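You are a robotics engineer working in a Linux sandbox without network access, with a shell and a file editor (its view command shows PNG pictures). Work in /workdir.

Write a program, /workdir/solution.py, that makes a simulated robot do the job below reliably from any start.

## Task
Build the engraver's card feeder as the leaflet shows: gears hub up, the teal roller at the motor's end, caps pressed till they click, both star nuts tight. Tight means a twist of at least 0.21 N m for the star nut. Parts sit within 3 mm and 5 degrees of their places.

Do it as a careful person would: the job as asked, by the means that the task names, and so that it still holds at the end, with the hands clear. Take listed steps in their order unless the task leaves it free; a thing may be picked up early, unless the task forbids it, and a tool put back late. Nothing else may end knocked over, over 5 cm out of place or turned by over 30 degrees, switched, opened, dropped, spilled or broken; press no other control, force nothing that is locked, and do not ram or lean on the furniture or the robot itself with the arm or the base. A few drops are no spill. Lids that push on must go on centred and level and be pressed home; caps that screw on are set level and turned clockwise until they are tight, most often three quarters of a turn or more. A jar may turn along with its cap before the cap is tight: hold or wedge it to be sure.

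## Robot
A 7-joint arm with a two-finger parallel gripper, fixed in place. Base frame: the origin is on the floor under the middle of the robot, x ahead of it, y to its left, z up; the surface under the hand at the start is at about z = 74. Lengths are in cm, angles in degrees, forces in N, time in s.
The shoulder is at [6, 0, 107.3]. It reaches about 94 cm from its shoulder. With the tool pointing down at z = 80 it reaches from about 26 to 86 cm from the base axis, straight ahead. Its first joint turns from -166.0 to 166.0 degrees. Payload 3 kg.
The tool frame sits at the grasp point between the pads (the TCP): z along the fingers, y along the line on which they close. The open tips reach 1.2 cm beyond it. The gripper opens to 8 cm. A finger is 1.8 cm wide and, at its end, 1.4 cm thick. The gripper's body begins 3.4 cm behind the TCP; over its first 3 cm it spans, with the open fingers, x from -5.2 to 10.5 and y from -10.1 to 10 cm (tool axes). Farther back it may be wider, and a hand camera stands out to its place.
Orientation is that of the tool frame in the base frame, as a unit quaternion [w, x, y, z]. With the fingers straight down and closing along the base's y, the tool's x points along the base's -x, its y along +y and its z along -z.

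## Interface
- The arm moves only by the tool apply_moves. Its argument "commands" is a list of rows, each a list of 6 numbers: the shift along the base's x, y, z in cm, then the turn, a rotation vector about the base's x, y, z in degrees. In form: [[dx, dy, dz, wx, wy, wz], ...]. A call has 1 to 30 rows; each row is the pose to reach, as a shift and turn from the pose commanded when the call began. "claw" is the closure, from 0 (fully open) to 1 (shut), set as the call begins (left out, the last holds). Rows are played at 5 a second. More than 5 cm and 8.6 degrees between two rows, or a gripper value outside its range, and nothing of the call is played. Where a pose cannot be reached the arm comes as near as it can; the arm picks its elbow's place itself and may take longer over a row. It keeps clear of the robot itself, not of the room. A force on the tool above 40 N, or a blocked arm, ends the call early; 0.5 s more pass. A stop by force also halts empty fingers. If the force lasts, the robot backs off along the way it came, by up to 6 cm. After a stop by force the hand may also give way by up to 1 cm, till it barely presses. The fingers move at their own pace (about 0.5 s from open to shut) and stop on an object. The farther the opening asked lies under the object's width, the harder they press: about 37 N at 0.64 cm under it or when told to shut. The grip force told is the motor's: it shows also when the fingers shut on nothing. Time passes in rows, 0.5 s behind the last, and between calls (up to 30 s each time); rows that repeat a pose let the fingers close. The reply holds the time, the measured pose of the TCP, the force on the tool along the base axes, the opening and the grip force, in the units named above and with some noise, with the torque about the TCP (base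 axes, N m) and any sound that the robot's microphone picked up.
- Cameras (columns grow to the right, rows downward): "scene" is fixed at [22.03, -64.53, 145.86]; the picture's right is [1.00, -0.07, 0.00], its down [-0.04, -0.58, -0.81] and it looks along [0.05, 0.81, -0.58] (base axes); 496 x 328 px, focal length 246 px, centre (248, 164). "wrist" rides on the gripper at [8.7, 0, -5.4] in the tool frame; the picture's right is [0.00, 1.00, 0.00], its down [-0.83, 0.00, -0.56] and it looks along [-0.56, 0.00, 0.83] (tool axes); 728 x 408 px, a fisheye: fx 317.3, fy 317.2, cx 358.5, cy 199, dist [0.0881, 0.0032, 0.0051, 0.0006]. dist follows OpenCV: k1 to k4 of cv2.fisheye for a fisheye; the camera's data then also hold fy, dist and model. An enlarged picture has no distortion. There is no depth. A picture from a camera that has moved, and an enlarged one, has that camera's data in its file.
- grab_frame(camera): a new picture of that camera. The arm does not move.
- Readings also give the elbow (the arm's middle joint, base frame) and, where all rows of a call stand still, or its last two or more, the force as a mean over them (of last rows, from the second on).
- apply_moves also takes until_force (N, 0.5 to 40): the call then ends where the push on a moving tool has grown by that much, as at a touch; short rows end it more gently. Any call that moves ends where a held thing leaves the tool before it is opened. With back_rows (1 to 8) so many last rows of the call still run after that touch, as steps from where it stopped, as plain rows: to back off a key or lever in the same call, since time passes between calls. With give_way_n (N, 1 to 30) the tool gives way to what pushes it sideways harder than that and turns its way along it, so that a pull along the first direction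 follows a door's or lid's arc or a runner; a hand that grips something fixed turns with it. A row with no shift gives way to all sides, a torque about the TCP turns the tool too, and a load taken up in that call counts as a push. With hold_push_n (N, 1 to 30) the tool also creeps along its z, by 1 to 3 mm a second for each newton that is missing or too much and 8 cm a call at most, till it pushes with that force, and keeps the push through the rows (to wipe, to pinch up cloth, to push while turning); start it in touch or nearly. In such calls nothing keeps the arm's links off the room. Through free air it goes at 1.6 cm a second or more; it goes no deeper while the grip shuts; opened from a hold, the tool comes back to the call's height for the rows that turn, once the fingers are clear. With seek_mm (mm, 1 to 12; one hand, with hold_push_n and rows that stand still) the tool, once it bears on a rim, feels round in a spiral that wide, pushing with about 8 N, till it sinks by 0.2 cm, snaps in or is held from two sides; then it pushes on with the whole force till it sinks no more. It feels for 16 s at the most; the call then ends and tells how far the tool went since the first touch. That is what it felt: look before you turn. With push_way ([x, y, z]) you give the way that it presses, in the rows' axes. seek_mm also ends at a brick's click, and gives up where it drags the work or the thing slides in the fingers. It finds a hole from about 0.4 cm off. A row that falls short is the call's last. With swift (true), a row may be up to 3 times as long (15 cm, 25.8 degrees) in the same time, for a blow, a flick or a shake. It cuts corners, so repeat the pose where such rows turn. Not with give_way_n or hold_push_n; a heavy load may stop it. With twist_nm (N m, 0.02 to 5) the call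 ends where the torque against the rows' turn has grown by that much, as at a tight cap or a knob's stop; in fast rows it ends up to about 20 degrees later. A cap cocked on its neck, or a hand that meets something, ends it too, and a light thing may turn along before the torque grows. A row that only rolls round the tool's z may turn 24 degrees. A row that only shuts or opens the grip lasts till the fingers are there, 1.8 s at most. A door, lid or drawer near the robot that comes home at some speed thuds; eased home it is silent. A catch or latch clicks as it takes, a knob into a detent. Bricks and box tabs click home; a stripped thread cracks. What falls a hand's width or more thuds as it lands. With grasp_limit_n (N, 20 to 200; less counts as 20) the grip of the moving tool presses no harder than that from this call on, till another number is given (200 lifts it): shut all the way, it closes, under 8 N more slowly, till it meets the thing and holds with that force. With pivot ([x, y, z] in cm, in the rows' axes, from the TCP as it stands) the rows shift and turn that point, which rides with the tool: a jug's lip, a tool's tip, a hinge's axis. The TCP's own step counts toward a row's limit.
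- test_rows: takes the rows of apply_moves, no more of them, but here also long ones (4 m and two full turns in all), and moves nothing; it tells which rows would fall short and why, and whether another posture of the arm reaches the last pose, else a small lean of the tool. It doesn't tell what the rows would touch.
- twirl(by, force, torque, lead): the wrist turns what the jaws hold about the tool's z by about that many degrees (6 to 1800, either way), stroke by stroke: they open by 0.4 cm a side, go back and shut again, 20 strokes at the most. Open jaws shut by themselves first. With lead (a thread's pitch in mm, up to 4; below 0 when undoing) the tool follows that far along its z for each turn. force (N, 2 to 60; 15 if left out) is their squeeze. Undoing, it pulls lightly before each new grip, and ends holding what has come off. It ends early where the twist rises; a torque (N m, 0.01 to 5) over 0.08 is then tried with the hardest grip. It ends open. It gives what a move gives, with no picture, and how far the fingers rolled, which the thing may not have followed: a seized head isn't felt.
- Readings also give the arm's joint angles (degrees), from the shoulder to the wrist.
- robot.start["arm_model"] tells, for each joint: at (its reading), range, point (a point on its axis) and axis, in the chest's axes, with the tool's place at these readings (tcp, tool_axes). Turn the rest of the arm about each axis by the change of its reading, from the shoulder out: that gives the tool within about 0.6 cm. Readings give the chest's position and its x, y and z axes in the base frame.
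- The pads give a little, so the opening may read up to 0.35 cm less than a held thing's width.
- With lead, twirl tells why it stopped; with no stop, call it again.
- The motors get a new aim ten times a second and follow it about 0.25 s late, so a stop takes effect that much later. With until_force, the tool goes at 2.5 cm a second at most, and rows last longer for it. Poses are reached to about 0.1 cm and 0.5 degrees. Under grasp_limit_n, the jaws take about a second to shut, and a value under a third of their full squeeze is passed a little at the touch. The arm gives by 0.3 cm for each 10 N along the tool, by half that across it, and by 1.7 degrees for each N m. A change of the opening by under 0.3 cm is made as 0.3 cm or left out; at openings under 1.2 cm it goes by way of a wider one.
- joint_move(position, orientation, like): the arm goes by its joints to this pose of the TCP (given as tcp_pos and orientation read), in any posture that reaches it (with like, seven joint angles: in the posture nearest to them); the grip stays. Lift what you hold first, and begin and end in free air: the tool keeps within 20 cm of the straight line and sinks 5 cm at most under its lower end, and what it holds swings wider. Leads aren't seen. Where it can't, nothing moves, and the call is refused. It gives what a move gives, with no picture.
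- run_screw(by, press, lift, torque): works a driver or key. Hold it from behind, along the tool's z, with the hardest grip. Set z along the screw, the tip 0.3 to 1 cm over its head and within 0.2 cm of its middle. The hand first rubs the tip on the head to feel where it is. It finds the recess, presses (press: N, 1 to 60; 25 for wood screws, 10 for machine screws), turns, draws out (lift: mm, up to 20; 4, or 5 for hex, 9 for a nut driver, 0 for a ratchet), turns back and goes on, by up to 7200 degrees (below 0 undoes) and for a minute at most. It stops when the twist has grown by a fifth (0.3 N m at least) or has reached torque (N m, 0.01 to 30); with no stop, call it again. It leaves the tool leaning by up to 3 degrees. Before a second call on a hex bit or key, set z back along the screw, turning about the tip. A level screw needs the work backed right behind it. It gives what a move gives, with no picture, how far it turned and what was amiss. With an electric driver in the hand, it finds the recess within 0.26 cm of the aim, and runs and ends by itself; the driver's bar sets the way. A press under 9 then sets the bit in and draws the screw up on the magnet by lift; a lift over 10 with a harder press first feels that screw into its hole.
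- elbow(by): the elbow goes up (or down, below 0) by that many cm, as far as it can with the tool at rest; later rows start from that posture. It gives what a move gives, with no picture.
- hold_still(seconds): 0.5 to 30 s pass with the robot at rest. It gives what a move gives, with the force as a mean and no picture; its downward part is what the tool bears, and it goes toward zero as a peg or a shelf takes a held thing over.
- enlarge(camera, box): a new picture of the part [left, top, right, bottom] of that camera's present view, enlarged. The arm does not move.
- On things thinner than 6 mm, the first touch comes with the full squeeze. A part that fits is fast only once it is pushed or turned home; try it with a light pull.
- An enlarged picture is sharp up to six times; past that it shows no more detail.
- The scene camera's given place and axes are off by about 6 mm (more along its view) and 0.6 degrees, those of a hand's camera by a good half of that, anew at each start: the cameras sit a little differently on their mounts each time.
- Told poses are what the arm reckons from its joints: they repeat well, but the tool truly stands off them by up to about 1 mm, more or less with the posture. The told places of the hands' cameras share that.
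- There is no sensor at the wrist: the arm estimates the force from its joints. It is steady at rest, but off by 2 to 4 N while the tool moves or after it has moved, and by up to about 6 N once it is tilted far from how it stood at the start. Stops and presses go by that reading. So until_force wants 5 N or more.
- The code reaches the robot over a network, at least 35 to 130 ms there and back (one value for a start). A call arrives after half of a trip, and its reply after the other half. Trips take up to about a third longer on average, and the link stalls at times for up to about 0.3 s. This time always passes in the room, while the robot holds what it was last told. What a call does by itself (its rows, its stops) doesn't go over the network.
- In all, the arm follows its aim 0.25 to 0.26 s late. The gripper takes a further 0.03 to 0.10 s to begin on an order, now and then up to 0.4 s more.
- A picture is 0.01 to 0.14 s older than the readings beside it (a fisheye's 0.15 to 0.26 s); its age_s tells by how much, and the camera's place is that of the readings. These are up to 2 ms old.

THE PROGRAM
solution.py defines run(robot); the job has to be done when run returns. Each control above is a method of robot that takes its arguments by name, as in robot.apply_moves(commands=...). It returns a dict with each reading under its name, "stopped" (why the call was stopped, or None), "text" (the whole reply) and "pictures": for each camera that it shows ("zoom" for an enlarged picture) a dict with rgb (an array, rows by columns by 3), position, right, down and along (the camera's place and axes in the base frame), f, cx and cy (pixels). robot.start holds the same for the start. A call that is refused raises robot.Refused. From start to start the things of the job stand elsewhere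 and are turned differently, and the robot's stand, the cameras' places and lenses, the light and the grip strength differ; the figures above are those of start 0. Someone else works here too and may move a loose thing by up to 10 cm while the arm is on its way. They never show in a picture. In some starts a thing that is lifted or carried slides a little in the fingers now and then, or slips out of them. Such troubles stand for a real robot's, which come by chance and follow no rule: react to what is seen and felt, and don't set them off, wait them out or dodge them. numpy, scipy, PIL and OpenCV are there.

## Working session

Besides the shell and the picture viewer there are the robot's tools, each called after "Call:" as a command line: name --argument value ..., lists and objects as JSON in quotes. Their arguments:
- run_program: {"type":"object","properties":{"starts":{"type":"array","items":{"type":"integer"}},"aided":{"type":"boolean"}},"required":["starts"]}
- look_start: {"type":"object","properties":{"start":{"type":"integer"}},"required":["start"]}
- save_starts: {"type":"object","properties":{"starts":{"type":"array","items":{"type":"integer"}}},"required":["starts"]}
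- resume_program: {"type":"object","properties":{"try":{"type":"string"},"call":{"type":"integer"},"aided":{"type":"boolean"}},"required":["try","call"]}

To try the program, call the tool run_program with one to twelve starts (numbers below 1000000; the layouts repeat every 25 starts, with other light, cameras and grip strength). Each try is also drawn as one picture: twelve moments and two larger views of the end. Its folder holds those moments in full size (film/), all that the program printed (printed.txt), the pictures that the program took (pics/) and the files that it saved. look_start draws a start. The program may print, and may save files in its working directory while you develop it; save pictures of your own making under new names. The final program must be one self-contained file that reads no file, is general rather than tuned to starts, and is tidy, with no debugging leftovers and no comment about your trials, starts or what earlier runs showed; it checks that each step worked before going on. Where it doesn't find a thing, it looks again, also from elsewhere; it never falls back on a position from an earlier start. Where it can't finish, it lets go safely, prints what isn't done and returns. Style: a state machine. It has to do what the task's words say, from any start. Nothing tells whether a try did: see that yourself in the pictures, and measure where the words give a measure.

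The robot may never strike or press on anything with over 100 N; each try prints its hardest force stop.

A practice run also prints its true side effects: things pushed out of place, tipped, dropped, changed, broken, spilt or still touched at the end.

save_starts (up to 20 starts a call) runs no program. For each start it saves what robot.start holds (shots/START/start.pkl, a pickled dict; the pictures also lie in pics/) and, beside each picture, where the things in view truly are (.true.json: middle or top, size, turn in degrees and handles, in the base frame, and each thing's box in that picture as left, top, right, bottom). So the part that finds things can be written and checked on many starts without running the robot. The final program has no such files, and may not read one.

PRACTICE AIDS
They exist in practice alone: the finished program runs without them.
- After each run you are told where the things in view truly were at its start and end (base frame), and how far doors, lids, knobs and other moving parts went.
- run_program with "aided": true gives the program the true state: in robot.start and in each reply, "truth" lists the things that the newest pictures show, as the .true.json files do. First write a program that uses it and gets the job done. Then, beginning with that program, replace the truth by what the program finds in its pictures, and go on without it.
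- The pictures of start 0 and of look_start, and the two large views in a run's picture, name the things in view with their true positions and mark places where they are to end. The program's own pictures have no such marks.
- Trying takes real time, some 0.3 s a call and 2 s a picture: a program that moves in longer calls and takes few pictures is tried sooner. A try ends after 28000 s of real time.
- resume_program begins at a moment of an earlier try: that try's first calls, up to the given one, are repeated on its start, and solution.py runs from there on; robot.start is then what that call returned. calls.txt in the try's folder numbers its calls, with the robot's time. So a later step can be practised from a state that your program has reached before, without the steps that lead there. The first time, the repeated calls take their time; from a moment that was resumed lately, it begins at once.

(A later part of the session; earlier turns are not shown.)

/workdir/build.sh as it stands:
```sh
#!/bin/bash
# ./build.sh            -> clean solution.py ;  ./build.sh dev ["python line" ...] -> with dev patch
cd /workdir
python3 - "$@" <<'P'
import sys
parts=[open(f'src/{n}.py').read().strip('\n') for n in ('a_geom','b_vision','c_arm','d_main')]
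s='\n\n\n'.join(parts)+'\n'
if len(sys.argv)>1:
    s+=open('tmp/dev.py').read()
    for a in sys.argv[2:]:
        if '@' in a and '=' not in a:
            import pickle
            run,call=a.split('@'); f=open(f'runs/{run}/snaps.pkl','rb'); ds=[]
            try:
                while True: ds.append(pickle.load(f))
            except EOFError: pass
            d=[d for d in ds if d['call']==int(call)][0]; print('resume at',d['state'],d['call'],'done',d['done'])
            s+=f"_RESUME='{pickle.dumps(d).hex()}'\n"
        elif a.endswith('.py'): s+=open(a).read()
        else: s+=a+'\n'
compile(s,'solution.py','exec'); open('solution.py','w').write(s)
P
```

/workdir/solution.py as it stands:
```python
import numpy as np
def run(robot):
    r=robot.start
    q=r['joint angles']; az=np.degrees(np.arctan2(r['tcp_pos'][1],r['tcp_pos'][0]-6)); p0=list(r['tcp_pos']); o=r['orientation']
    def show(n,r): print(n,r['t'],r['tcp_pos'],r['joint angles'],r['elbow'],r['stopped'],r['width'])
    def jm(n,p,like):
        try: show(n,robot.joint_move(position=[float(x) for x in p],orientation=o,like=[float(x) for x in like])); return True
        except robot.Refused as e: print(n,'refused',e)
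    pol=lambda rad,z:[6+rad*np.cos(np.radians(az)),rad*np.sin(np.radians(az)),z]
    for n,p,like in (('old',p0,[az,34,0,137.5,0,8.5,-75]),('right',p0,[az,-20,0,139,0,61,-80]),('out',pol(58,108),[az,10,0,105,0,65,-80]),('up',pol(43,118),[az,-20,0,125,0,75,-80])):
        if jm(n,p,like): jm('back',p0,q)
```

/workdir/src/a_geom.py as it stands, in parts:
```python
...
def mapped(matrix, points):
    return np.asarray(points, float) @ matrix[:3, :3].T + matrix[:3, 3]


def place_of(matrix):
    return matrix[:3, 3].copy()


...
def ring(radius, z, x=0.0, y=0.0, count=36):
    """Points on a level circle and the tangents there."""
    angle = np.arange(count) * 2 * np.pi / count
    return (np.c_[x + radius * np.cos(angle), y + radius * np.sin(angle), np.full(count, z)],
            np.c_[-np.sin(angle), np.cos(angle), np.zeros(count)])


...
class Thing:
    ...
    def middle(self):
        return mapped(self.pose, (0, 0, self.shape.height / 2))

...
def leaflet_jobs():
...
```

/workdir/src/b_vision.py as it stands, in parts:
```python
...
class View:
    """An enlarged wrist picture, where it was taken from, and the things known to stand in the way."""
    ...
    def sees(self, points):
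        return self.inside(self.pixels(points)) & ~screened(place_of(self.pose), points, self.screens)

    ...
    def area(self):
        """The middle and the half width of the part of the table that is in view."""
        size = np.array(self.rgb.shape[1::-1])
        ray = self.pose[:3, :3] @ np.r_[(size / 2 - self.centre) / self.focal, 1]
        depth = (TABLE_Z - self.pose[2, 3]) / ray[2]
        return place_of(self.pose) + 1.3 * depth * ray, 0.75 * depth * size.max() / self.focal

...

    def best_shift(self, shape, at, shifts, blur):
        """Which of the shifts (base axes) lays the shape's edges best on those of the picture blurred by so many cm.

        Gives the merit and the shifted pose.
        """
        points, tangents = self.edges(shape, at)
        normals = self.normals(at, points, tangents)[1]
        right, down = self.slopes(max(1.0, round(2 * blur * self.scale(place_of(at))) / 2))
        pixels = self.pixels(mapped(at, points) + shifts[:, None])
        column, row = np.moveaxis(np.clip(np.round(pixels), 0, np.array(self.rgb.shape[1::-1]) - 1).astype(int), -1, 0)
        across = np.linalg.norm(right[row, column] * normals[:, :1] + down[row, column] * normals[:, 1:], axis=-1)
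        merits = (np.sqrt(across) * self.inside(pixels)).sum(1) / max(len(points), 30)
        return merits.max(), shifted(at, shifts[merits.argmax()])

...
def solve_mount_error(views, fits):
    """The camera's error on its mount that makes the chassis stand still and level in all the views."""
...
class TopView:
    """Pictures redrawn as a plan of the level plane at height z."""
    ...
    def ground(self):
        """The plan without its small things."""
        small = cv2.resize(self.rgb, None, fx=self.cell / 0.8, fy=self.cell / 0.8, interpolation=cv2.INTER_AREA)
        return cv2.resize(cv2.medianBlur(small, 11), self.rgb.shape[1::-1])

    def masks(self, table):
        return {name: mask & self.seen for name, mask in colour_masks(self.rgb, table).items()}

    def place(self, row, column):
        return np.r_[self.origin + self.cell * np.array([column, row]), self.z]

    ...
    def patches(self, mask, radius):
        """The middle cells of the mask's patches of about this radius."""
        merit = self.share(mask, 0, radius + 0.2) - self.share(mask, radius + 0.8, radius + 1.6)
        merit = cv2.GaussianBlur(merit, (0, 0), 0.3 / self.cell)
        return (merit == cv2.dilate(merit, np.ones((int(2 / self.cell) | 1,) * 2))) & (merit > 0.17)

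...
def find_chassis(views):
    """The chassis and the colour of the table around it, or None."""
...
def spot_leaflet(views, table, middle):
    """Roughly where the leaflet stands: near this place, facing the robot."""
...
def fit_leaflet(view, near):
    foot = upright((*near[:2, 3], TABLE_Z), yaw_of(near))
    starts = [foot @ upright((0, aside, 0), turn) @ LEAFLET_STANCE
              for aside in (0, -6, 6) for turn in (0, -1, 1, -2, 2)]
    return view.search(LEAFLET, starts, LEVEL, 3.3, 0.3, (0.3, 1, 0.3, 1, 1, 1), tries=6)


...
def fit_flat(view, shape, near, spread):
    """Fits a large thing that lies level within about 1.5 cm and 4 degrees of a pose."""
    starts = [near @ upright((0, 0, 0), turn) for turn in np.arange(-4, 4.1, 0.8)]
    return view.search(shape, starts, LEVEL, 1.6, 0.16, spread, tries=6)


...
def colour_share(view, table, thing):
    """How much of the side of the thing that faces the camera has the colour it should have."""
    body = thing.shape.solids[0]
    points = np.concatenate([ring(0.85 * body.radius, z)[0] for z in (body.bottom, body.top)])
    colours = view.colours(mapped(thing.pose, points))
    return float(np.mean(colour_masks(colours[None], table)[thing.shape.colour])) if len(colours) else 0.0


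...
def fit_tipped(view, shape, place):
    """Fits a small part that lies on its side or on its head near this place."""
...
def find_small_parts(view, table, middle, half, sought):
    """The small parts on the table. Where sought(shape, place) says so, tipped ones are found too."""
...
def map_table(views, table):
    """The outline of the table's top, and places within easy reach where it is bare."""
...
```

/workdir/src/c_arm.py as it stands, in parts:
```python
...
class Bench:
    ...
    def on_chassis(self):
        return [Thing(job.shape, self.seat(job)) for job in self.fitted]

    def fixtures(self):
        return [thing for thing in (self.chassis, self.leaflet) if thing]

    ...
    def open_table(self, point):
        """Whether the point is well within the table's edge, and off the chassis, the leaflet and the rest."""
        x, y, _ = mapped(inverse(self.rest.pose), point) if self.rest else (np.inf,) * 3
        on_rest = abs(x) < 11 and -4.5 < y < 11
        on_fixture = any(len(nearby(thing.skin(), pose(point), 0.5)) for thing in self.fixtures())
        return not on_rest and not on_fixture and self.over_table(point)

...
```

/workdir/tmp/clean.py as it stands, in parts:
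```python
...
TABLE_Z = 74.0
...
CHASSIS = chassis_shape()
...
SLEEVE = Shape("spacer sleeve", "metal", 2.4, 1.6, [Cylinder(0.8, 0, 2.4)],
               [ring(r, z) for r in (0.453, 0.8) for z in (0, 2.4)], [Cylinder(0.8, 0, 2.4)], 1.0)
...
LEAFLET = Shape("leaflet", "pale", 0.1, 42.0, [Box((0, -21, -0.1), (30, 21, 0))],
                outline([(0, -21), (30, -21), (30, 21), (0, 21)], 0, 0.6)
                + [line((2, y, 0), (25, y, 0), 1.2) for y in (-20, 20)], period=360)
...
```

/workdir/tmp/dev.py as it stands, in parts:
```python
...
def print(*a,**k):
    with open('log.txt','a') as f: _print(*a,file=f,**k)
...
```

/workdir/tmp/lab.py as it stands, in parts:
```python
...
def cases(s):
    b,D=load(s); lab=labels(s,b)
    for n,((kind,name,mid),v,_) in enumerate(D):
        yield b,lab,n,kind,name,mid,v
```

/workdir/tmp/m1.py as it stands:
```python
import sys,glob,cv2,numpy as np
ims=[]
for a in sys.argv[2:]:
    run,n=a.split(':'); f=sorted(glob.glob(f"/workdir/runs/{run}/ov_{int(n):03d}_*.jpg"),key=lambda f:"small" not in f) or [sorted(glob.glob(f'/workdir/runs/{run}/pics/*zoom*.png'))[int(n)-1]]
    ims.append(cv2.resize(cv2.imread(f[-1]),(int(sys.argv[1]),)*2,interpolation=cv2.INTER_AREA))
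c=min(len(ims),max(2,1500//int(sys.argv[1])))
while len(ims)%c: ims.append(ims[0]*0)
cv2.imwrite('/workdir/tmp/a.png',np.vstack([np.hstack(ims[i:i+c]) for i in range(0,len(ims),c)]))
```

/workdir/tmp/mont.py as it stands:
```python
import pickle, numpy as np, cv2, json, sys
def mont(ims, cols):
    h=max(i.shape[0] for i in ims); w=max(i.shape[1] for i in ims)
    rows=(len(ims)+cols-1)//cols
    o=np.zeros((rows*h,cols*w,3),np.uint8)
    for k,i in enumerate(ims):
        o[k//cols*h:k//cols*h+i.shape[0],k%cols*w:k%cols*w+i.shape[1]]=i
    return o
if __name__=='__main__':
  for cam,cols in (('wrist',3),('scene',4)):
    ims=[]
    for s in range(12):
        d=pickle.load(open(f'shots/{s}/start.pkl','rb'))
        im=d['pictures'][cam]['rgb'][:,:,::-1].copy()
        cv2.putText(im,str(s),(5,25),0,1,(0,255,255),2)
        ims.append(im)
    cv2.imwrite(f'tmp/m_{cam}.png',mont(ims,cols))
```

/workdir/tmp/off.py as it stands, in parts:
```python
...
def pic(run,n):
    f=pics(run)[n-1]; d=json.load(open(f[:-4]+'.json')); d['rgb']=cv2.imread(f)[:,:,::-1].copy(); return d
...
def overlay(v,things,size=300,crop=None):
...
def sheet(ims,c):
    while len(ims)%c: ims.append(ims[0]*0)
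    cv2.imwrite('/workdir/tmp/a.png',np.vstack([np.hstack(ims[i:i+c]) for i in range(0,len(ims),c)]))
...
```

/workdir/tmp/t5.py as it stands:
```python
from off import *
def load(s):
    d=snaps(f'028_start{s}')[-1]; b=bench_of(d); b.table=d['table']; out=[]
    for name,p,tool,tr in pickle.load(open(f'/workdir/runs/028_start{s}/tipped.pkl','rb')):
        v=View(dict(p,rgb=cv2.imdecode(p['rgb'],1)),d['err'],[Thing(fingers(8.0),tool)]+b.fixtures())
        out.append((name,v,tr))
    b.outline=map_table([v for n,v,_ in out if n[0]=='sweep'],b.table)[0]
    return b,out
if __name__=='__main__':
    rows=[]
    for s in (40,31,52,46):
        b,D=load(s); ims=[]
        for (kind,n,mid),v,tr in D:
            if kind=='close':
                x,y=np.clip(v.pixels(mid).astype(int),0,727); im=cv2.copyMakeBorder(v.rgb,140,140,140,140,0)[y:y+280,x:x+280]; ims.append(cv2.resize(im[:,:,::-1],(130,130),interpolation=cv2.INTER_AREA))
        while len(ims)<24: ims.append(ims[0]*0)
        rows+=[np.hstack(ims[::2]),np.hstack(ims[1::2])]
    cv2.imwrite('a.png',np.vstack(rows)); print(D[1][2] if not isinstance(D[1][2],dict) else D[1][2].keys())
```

```bash
cd /workdir && python3 - <<'P'
import glob
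for run,c0 in (('040_start165',325),('040_start164',270)):
    L=[l.split() for l in open(f'runs/{run}/calls.txt')]
    k=0; out=[]
    for l in L:
        if l[3]=='enlarge':
            k+=1
            if c0<int(l[0])<c0+135: out.append(f"{k}@{l[0]}")
    print(run,' '.join(out))
P
```

```text
040_start165 70@328 71@331 72@340 73@343 74@346 75@350 76@353 77@357 78@358 79@361 80@362 81@365 82@366 83@370 84@371 85@374 86@375 87@378 88@379 89@383 90@388 91@389 92@392 93@393 94@396 95@397 96@400 97@401 98@404 99@405 100@408 101@409 102@413 103@420 104@423 105@436 106@439 107@446 108@447 109@456 110@459
040_start164 68@277 69@278 70@286 71@287 72@295 73@298 74@305 75@306 76@315 77@318 78@319 79@322 80@323 81@326 82@329 83@337 84@340 85@347 86@348 87@357 88@360 89@367 90@368 91@377 92@380 93@387 94@388 95@397 96@400
```

```bash
cd /workdir && python3 tmp/m1.py 300 $(for n in 70 71 72 73 74 75 89 102 103 104; do echo 040_start165:$n; done) $(for n in 76 77 78 79 80 81 82 83 84 85; do echo 040_start164:$n; done)
```

```text
(no output)
```

View /workdir/tmp/a.png

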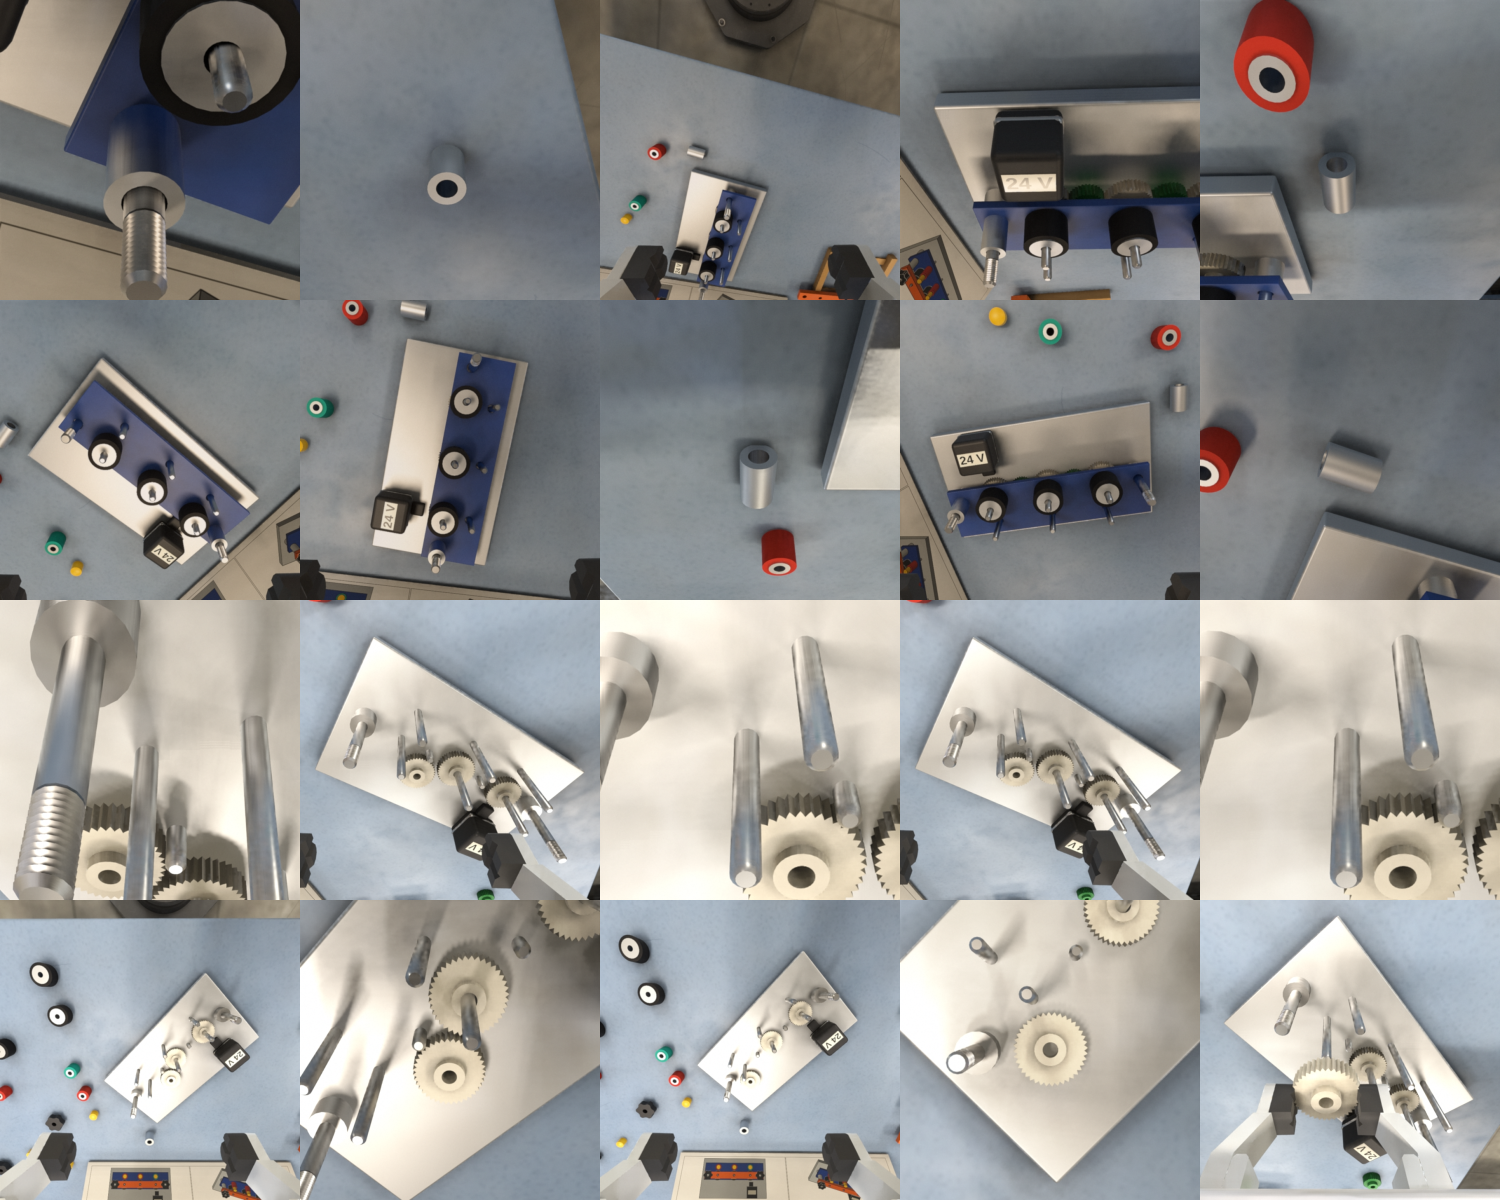

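```bash
cd /workdir && ./build.sh && cat tmp/off.py && cat tmp/lab.py | head -60
```

```text
import sys,json,glob,pickle,time; sys.path.insert(0,'/workdir'); sys.path.insert(0,'/workdir/tmp')
open('/workdir/tmp/clean.py','w').write('\n\n\n'.join(open(f).read().strip('\n') for f in sorted(glob.glob('/workdir/src/?_*.py')))+'\n')
from clean import *
import clean as S
from mont import mont
def pics(run):
    out=[]
    for f in sorted(glob.glob(f'/workdir/runs/{run}/pics/*zoom*.png')):
        out.append(f)
    return out
def pic(run,n):
    f=pics(run)[n-1]; d=json.load(open(f[:-4]+'.json')); d['rgb']=cv2.imread(f)[:,:,::-1].copy(); return d
def snap(run,i=0):
    return pickle.load(open(sorted(glob.glob(f'/workdir/runs/{run}/snap_*.pkl'))[i],'rb'))
def snaps(run):
    f=open(f'/workdir/runs/{run}/snaps.pkl','rb'); ds=[]
    try:
        while True: ds.append(pickle.load(f))
    except EOFError: return ds
SH={s.name:s for s in (*SMALL_PARTS,*PLATES,CHASSIS,REST,LEAFLET)}
def un(t): return None if t is None else Thing(SH[t[0]],t[1],t[2])
def bench_of(d):
    b=Bench(); b.chassis=un(d['chassis']); b.leaflet=un(d['leaflet']); b.rest=un(d['rest']); b.loose=[un(t) for t in d['loose']]; b.fitted=leaflet_jobs()[:d['done']]; b.bare=d['bare']; b.outline=d['outline']; b.table=d['table']; return b
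def surv(name):
    P=pickle.load(open(f'/workdir/surv/{name}.pkl','rb'))
    return [View(dict(p,rgb=cv2.imdecode(p['rgb'],1))) for p in P]
def truth(s):
    out=[]
    for f in glob.glob(f'/workdir/shots/{s if s<65 else s%25}/pics/*.true.json'):
        for t in json.load(open(f))['things']:
            if not any(o['name']==t['name'] and np.allclose(o['centre'],t['centre'],atol=.3) for o in out): out.append(t)
    return out
NM={'drive gear':DRIVE_GEAR,'pinch roller':RED_ROLLER,'bearing bar':BAR,'shaft cap':CAP,'drive roller':DRIVE_ROLLER,'idler gear':IDLER_GEAR,'feeder chassis':CHASSIS,'spacer sleeve':SLEEVE,'cleaning roller':TEAL_ROLLER,'feeder deck':DECK,'star nut':STAR_NUT}
def true_things(s):
    out=[]
    for k in range(s%25,65,25):
        for t in truth(k):
            if t['name'] in NM:
                th=Thing(NM[t['name']],upright((*t['centre'][:2],t['foot_top_z'][0]),t['yaw']))
                if not any(apart(o.pose,th.pose)<.5 for o in out): out.append(th)
    return out
def start_view(s):
    p=pickle.load(open(f'/workdir/shots/{s}/start.pkl','rb'))['pictures']['wrist']
    K=np.array([[p['f'],0,p['cx']],[0,p['fy'],p['cy']],[0,0,1.]]); N=np.array([[340,0,320],[0,340,205],[0,0,1.]])
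    im=cv2.fisheye.undistortImage(np.ascontiguousarray(p['rgb']),K,np.array(p['dist']),Knew=N,new_size=(640,300))
    return View(dict(p,rgb=im,f=340.,cx=320.,cy=205.))
def overlay(v,things,size=300,crop=None):
    im=v.rgb[:,:,::-1].copy()
    for t in things:
        m=replace(t.shape,creases=t.shape.creases+t.shape.teeth)
        for q in v.pixels(mapped(t.pose,v.edges(m,t.pose)[0])): cv2.circle(im,(int(q[0]*16),int(q[1]*16)),12,(0,0,255),-1,cv2.LINE_AA,4)
        a,b=v.pixels(mapped(t.pose,[(0,0,t.shape.height/2),(0,0,t.shape.height+1.5)])); cv2.line(im,tuple(map(int,a)),tuple(map(int,b)),(255,0,0),1)
    if crop is not None:
        c=v.pixels(crop[0]); r=crop[1]*v.scale(crop[0]); im=cv2.getRectSubPix(im,(int(2*r),int(2*r)),(float(c[0]),float(c[1])))
    im=cv2.resize(im,(size,size),interpolation=cv2.INTER_AREA); cv2.putText(im,' '.join(f'{t.score:.2f}/{lean_of(t.pose):.0f}' for t in things),(3,14),0,.5,(0,255,255),1); return im
def sheet(ims,c):
    while len(ims)%c: ims.append(ims[0]*0)
    cv2.imwrite('/workdir/tmp/a.png',np.vstack([np.hstack(ims[i:i+c]) for i in range(0,len(ims),c)]))
def view_of(run,n):
    d=[d for d in snaps(run) if d['n']<n][-1]; b=bench_of(d); b.table=d['table']; b.outline=d['outline']
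    v=View(pic(run,n),d['err']); v.screens=[Thing(fingers(8.0),v.told@inverse(d['mount']))]+b.fixtures()+b.on_chassis(); return v,b,d
from t5 import *
K=dict(g=DRIVE_GEAR,i=IDLER_GEAR,s=SLEEVE,t=TEAL_ROLLER,c=CAP,r=RED_ROLLER,d=DRIVE_ROLLER,n=STAR_NUT)
L={40:"gu52,232 ii168,234 sl236,258 iu277,318 gl94,352 gu203,398 tu458,570 su492,572 cu524,572 cl513,538 ru325,608 ru350,614 cl370,700 du313,735 ni499,721",
31:"cl1052,88 gu890,160 gi938,190 tu953,232 iu928,262 gu1034,263 du1229,241 iu1267,208 cu1418,244 rl1592,381 du1492,462 ru1430,492 sl1326,506 sl1429,547 du1381,566 cl1266,707 ni1459,737",
52:"gi176,909 il204,977 sl265,1130 rl552,1257 gu518,1275 iu522,1314 ci557,1317 tu508,1340 ci373,1339 du356,1366 sl436,1379 ru475,1372 ni778,1315 du757,1368 du537,1565",
46:"sl855,815 gu887,899 gi816,976 du1217,985 gi1307,1052 iu1044,1124 cu1538,1110 ru1456,1253 ru1256,1308 du1463,1354 nu1592,1358 du1437,1506 cu1446,1535 tl1528,1510 nu1560,1490"}
def labels(s,b):
    out=[]
    for w in L[s].split():
        x,y=map(int,w[2:].split(',')); out.append((K[w[0]],w[1],np.r_[place_of(b.chassis.pose)[:2]-30+.075*np.array([x%800,799-y%800]),75]))
    return out
def stance(t): return 'u' if lean_of(t.pose)<45 else 'l' if lean_of(t.pose)<135 else 'i'
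def cases(s):
    b,D=load(s); lab=labels(s,b)
    for n,((kind,name,mid),v,_) in enumerate(D):
        yield b,lab,n,kind,name,mid,v
```

```bash
cd /workdir/tmp && cat >> off.py <<'P'
def recal(run):
    """bench + mount error of a clean run, from its pictures"""
    import os
    f=f'/workdir/runs/{run}/recal.pkl'
    if not os.path.exists(f):
        V=[View(pic(run,n)) for n in range(1,13)]
        ch,table=find_chassis(V[::2]); vs=[View(pic(run,n)) for n in range(14,18)]
        fits=[fit_flat(v,CHASSIS,ch.pose,(1,1,.5,.5,.5,5)) for v in vs]
        err,chp=solve_mount_error(*zip(*[(v,f) for v,f in zip(vs,fits) if f.score>.7]))
        for v in V: v.pose=v.told@err
        outline,bare=map_table(V,table)
        lf=fit_leaflet(View(pic(run,13),err),spot_leaflet(V[::2],table,place_of(chp)).pose)
        pickle.dump((err,chp,table,outline,bare,lf.pose),open(f,'wb'))
    err,chp,table,outline,bare,lf=pickle.load(open(f,'rb'))
    b=Bench(); b.chassis=Thing(CHASSIS,chp); b.table=table; b.outline=outline; b.bare=bare; b.leaflet=Thing(LEAFLET,lf)
    return b,err
P
cat > t40.py <<'P'
from off import *
run='040_start165'; b,err=recal(run); b.fitted=leaflet_jobs()[:10]
ims=[]
def V(n):
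    v=View(pic(run,n),err); v.screens=b.fixtures()+b.on_chassis(); return v
v=V(104); c,h=v.area(); c=mapped(b.chassis.pose,(14,5,0))
f=[t for t in find_small_parts(v,b.table,c,9,lambda s,p:s is SLEEVE and b.open_table(p)) if t.shape is SLEEVE]; print([(t.score,t.middle()) for t in f]); T=f[0]
for n in (72,74,89,102,103,104):
    v=V(n); t0=time.time()
    plan=TopView([v],T.middle(),9,.15,TABLE_Z+1.2); light=plan.ground[...,1:2]*(b.table/b.table[1]).astype(np.float32); m=plan.masks(light)['metal']&(np.abs(np.log((plan.rgb+2.)/(plan.ground+2.))).max(-1)>.18)
    P=[plan.place(*rc) for rc in np.argwhere(plan.patches(m,.8))]
    ft=fit_tipped(v,SLEEVE,np.r_[T.middle()[:2],74])
    f=[t for t in find_small_parts(v,b.table,T.middle(),9,lambda s,p:s is SLEEVE and b.open_table(p)) if t.shape is SLEEVE]
    print(n,'patches',[np.round(p-T.middle(),1)[:2].tolist() for p in P],'fit',round(ft.score,2),'col',colour_share(v,light[60,60],ft),'found',[(round(t.score,2),np.round(t.middle()-T.middle(),1)) for t in f],round(time.time()-t0))
    ims+=[overlay(v,[ft],240,(T.middle(),3)),cv2.resize(np.where(m[...,None],(0,0,255),plan.rgb[...,::-1]).astype(np.uint8),(240,240))]
sheet(ims,6)
P
python3 t40.py
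```

```text
[(0.7060083150863647, array([40.8581328 , 25.94523268, 74.65719177]))]
72 patches [[-9.0, -9.0], [5.2, -4.1], [2.7, -3.8], [-0.3, 0.3], [2.0, 2.7], [5.5, 3.8], [8.8, 4.2], [2.7, 6.0], [0.3, 6.1], [-2.0, 8.9]] fit 0.79 col 1.0 found [(0.79, array([0.2, 0. , 0.1]))] 3
74 patches [[3.9, -4.2], [1.4, -1.6], [5.2, 1.5], [1.8, 3.4], [-0.3, 6.8]] fit 0.52 col 1.0 found [] 2
89 patches [[4.8, -3.6], [0.8, 0.9], [3.6, 3.0], [6.6, 4.4], [8.8, 4.8], [2.1, 5.9], [-0.9, 8.9]] fit 0.9 col 1.0 found [] 1
102 patches [[5.7, -5.2], [2.7, -2.4], [-0.3, 1.5], [1.5, 3.8], [0.8, 6.3]] fit 0.89 col 1.0 found [(0.89, array([ 0.6,  0.3, -0. ]))] 2
103 patches [[4.4, -3.6], [1.4, 0.3], [6.3, 2.5], [8.8, 4.4], [3.1, 4.5], [1.4, 6.0], [-1.4, 8.9], [3.6, 8.9]] fit 0.53 col 1.0 found [(0.64, array([0.8, 0.4, 0.1]))] 2
104 patches [[2.5, -4.2], [-0.1, -0.1], [2.1, 2.4], [7.2, 3.3], [-1.0, 7.2], [2.9, 8.9]] fit 0.57 col 1.0 found [(0.76, array([-0.,  0.,  0.]))] 3
```

View /workdir/tmp/a.png

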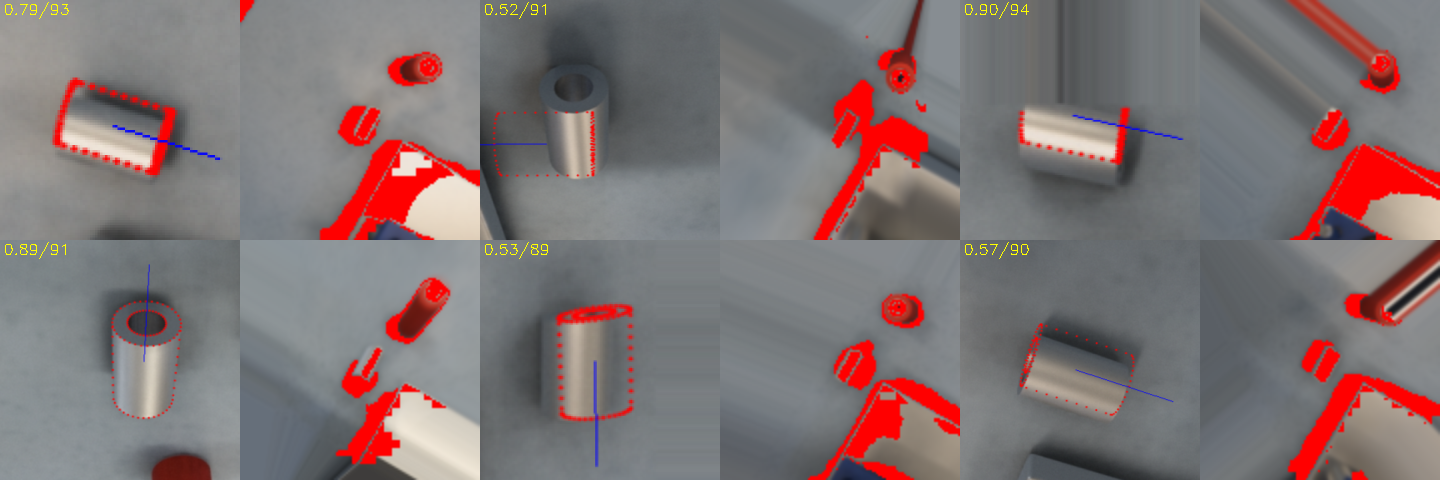

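```bash
cd /workdir/tmp && nproc && cat t5.py | head -30 && cat > t41.py <<'P'
from lab import *
import inspect,textwrap,collections
src=textwrap.dedent(inspect.getsource(View.best_shift))
def variant(expr):
    ns=dict(vars(S)); exec(src.replace('np.sqrt(across)',expr),ns); return ns['best_shift']
VAR={e:variant(e) for e in ('np.sqrt(across)','across/(across+1.0)','across/(across+2.5)')}
C=[]
run='040_start165'; b,err=recal(run); b.fitted=leaflet_jobs()[:10]
def gen():
    for n in (72,74,102,103,104):
        v=View(pic(run,n),err); v.screens=b.fixtures()+b.on_chassis(); yield v,SLEEVE,'l',np.array([41.1,26.1,74.])
    for s in (40,31,52,46):
        for bb,lab,n,kind,name,mid,v in cases(s):
            for sh,st,p in lab:
                if st=='l' and v.sees(p+ring(1.3,0,count=8)[0]).all(): yield v,sh,st,np.r_[p[:2],74]
R=collections.defaultdict(list)
for v,sh,st,p in gen():
    if sh is not SLEEVE and len(R[sh.name])>=12: continue
    row=[]
    for e,f in VAR.items():
        View.best_shift=f; row.append(fit_tipped(v,sh,p).score)
    R[sh.name].append(row)
for k,r in R.items():
    r=np.array(r); print(k,len(r),'mean',r.mean(0).round(3),'>.63',(r>.63).sum(0),'near best',(r>r.max(1,keepdims=True)-.05).sum(0))
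P
time python3 t41.py
```

```text
2
from off import *
def load(s):
    d=snaps(f'028_start{s}')[-1]; b=bench_of(d); b.table=d['table']; out=[]
    for name,p,tool,tr in pickle.load(open(f'/workdir/runs/028_start{s}/tipped.pkl','rb')):
        v=View(dict(p,rgb=cv2.imdecode(p['rgb'],1)),d['err'],[Thing(fingers(8.0),tool)]+b.fixtures())
        out.append((name,v,tr))
    b.outline=map_table([v for n,v,_ in out if n[0]=='sweep'],b.table)[0]
    return b,out
if __name__=='__main__':
    rows=[]
    for s in (40,31,52,46):
        b,D=load(s); ims=[]
        for (kind,n,mid),v,tr in D:
            if kind=='close':
                x,y=np.clip(v.pixels(mid).astype(int),0,727); im=cv2.copyMakeBorder(v.rgb,140,140,140,140,0)[y:y+280,x:x+280]; ims.append(cv2.resize(im[:,:,::-1],(130,130),interpolation=cv2.INTER_AREA))
        while len(ims)<24: ims.append(ims[0]*0)
        rows+=[np.hstack(ims[::2]),np.hstack(ims[1::2])]
    cv2.imwrite('a.png',np.vstack(rows)); print(D[1][2] if not isinstance(D[1][2],dict) else D[1][2].keys())Traceback (most recent call last):
  File "/workdir/tmp/t41.py", line 17, in <module>
    for v,sh,st,p in gen():
                     ~~~^^
  File "/workdir/tmp/t41.py", line 13, in gen
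    for bb,lab,n,kind,name,mid,v in cases(s):
                                    ~~~~~^^^
  File "/workdir/tmp/lab.py", line 14, in cases
    b,D=load(s); lab=labels(s,b)
        ~~~~^^^
  File "/workdir/tmp/t5.py", line 3, in load
    d=snaps(f'028_start{s}')[-1]; b=bench_of(d); b.table=d['table']; out=[]
                                    ~~~~~~~~^^^
  File "/workdir/tmp/off.py", line 23, in bench_of
    b=Bench(); b.chassis=un(d['chassis']); b.leaflet=un(d['leaflet']); b.rest=un(d['rest']); b.loose=[un(t) for t in d['loose']]; b.fitted=leaflet_jobs()[:d['done']]; b.bare=d['bare']; b.outline=d['outline']; b.table=d['table']; return b
                                                                                                                                                                                                   ~^^^^^^^^^^^
KeyError: 'outline'

real	0m7.400s
user	0m7.251s
sys	0m0.156s
```

```bash
cd /workdir/tmp && sed -i "s/b.bare=d\['bare'\]; b.outline=d\['outline'\]/b.bare=d['bare']; b.outline=d.get('outline')/" off.py && time python3 t41.py
```

```text
spacer sleeve 73 mean [0.687 0.689 0.682] >.63 [54 56 53] near best [67 67 66]
drive gear 12 mean [0.797 0.808 0.814] >.63 [10 10 10] near best [11 12 12]
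cap 12 mean [0.563 0.561 0.568] >.63 [4 5 5] near best [11  9 10]
red roller 6 mean [0.611 0.607 0.596] >.63 [2 2 1] near best [6 6 5]
idler gear 11 mean [0.743 0.741 0.744] >.63 [9 9 9] near best [11 11 11]
teal roller 12 mean [0.806 0.809 0.817] >.63 [10 10 10] near best [11 11 12]
real	2m34.715s
user	2m31.573s
sys	0m0.837s
```

```bash
cd /workdir && ./build.sh dev
```

```text
(no output)
```

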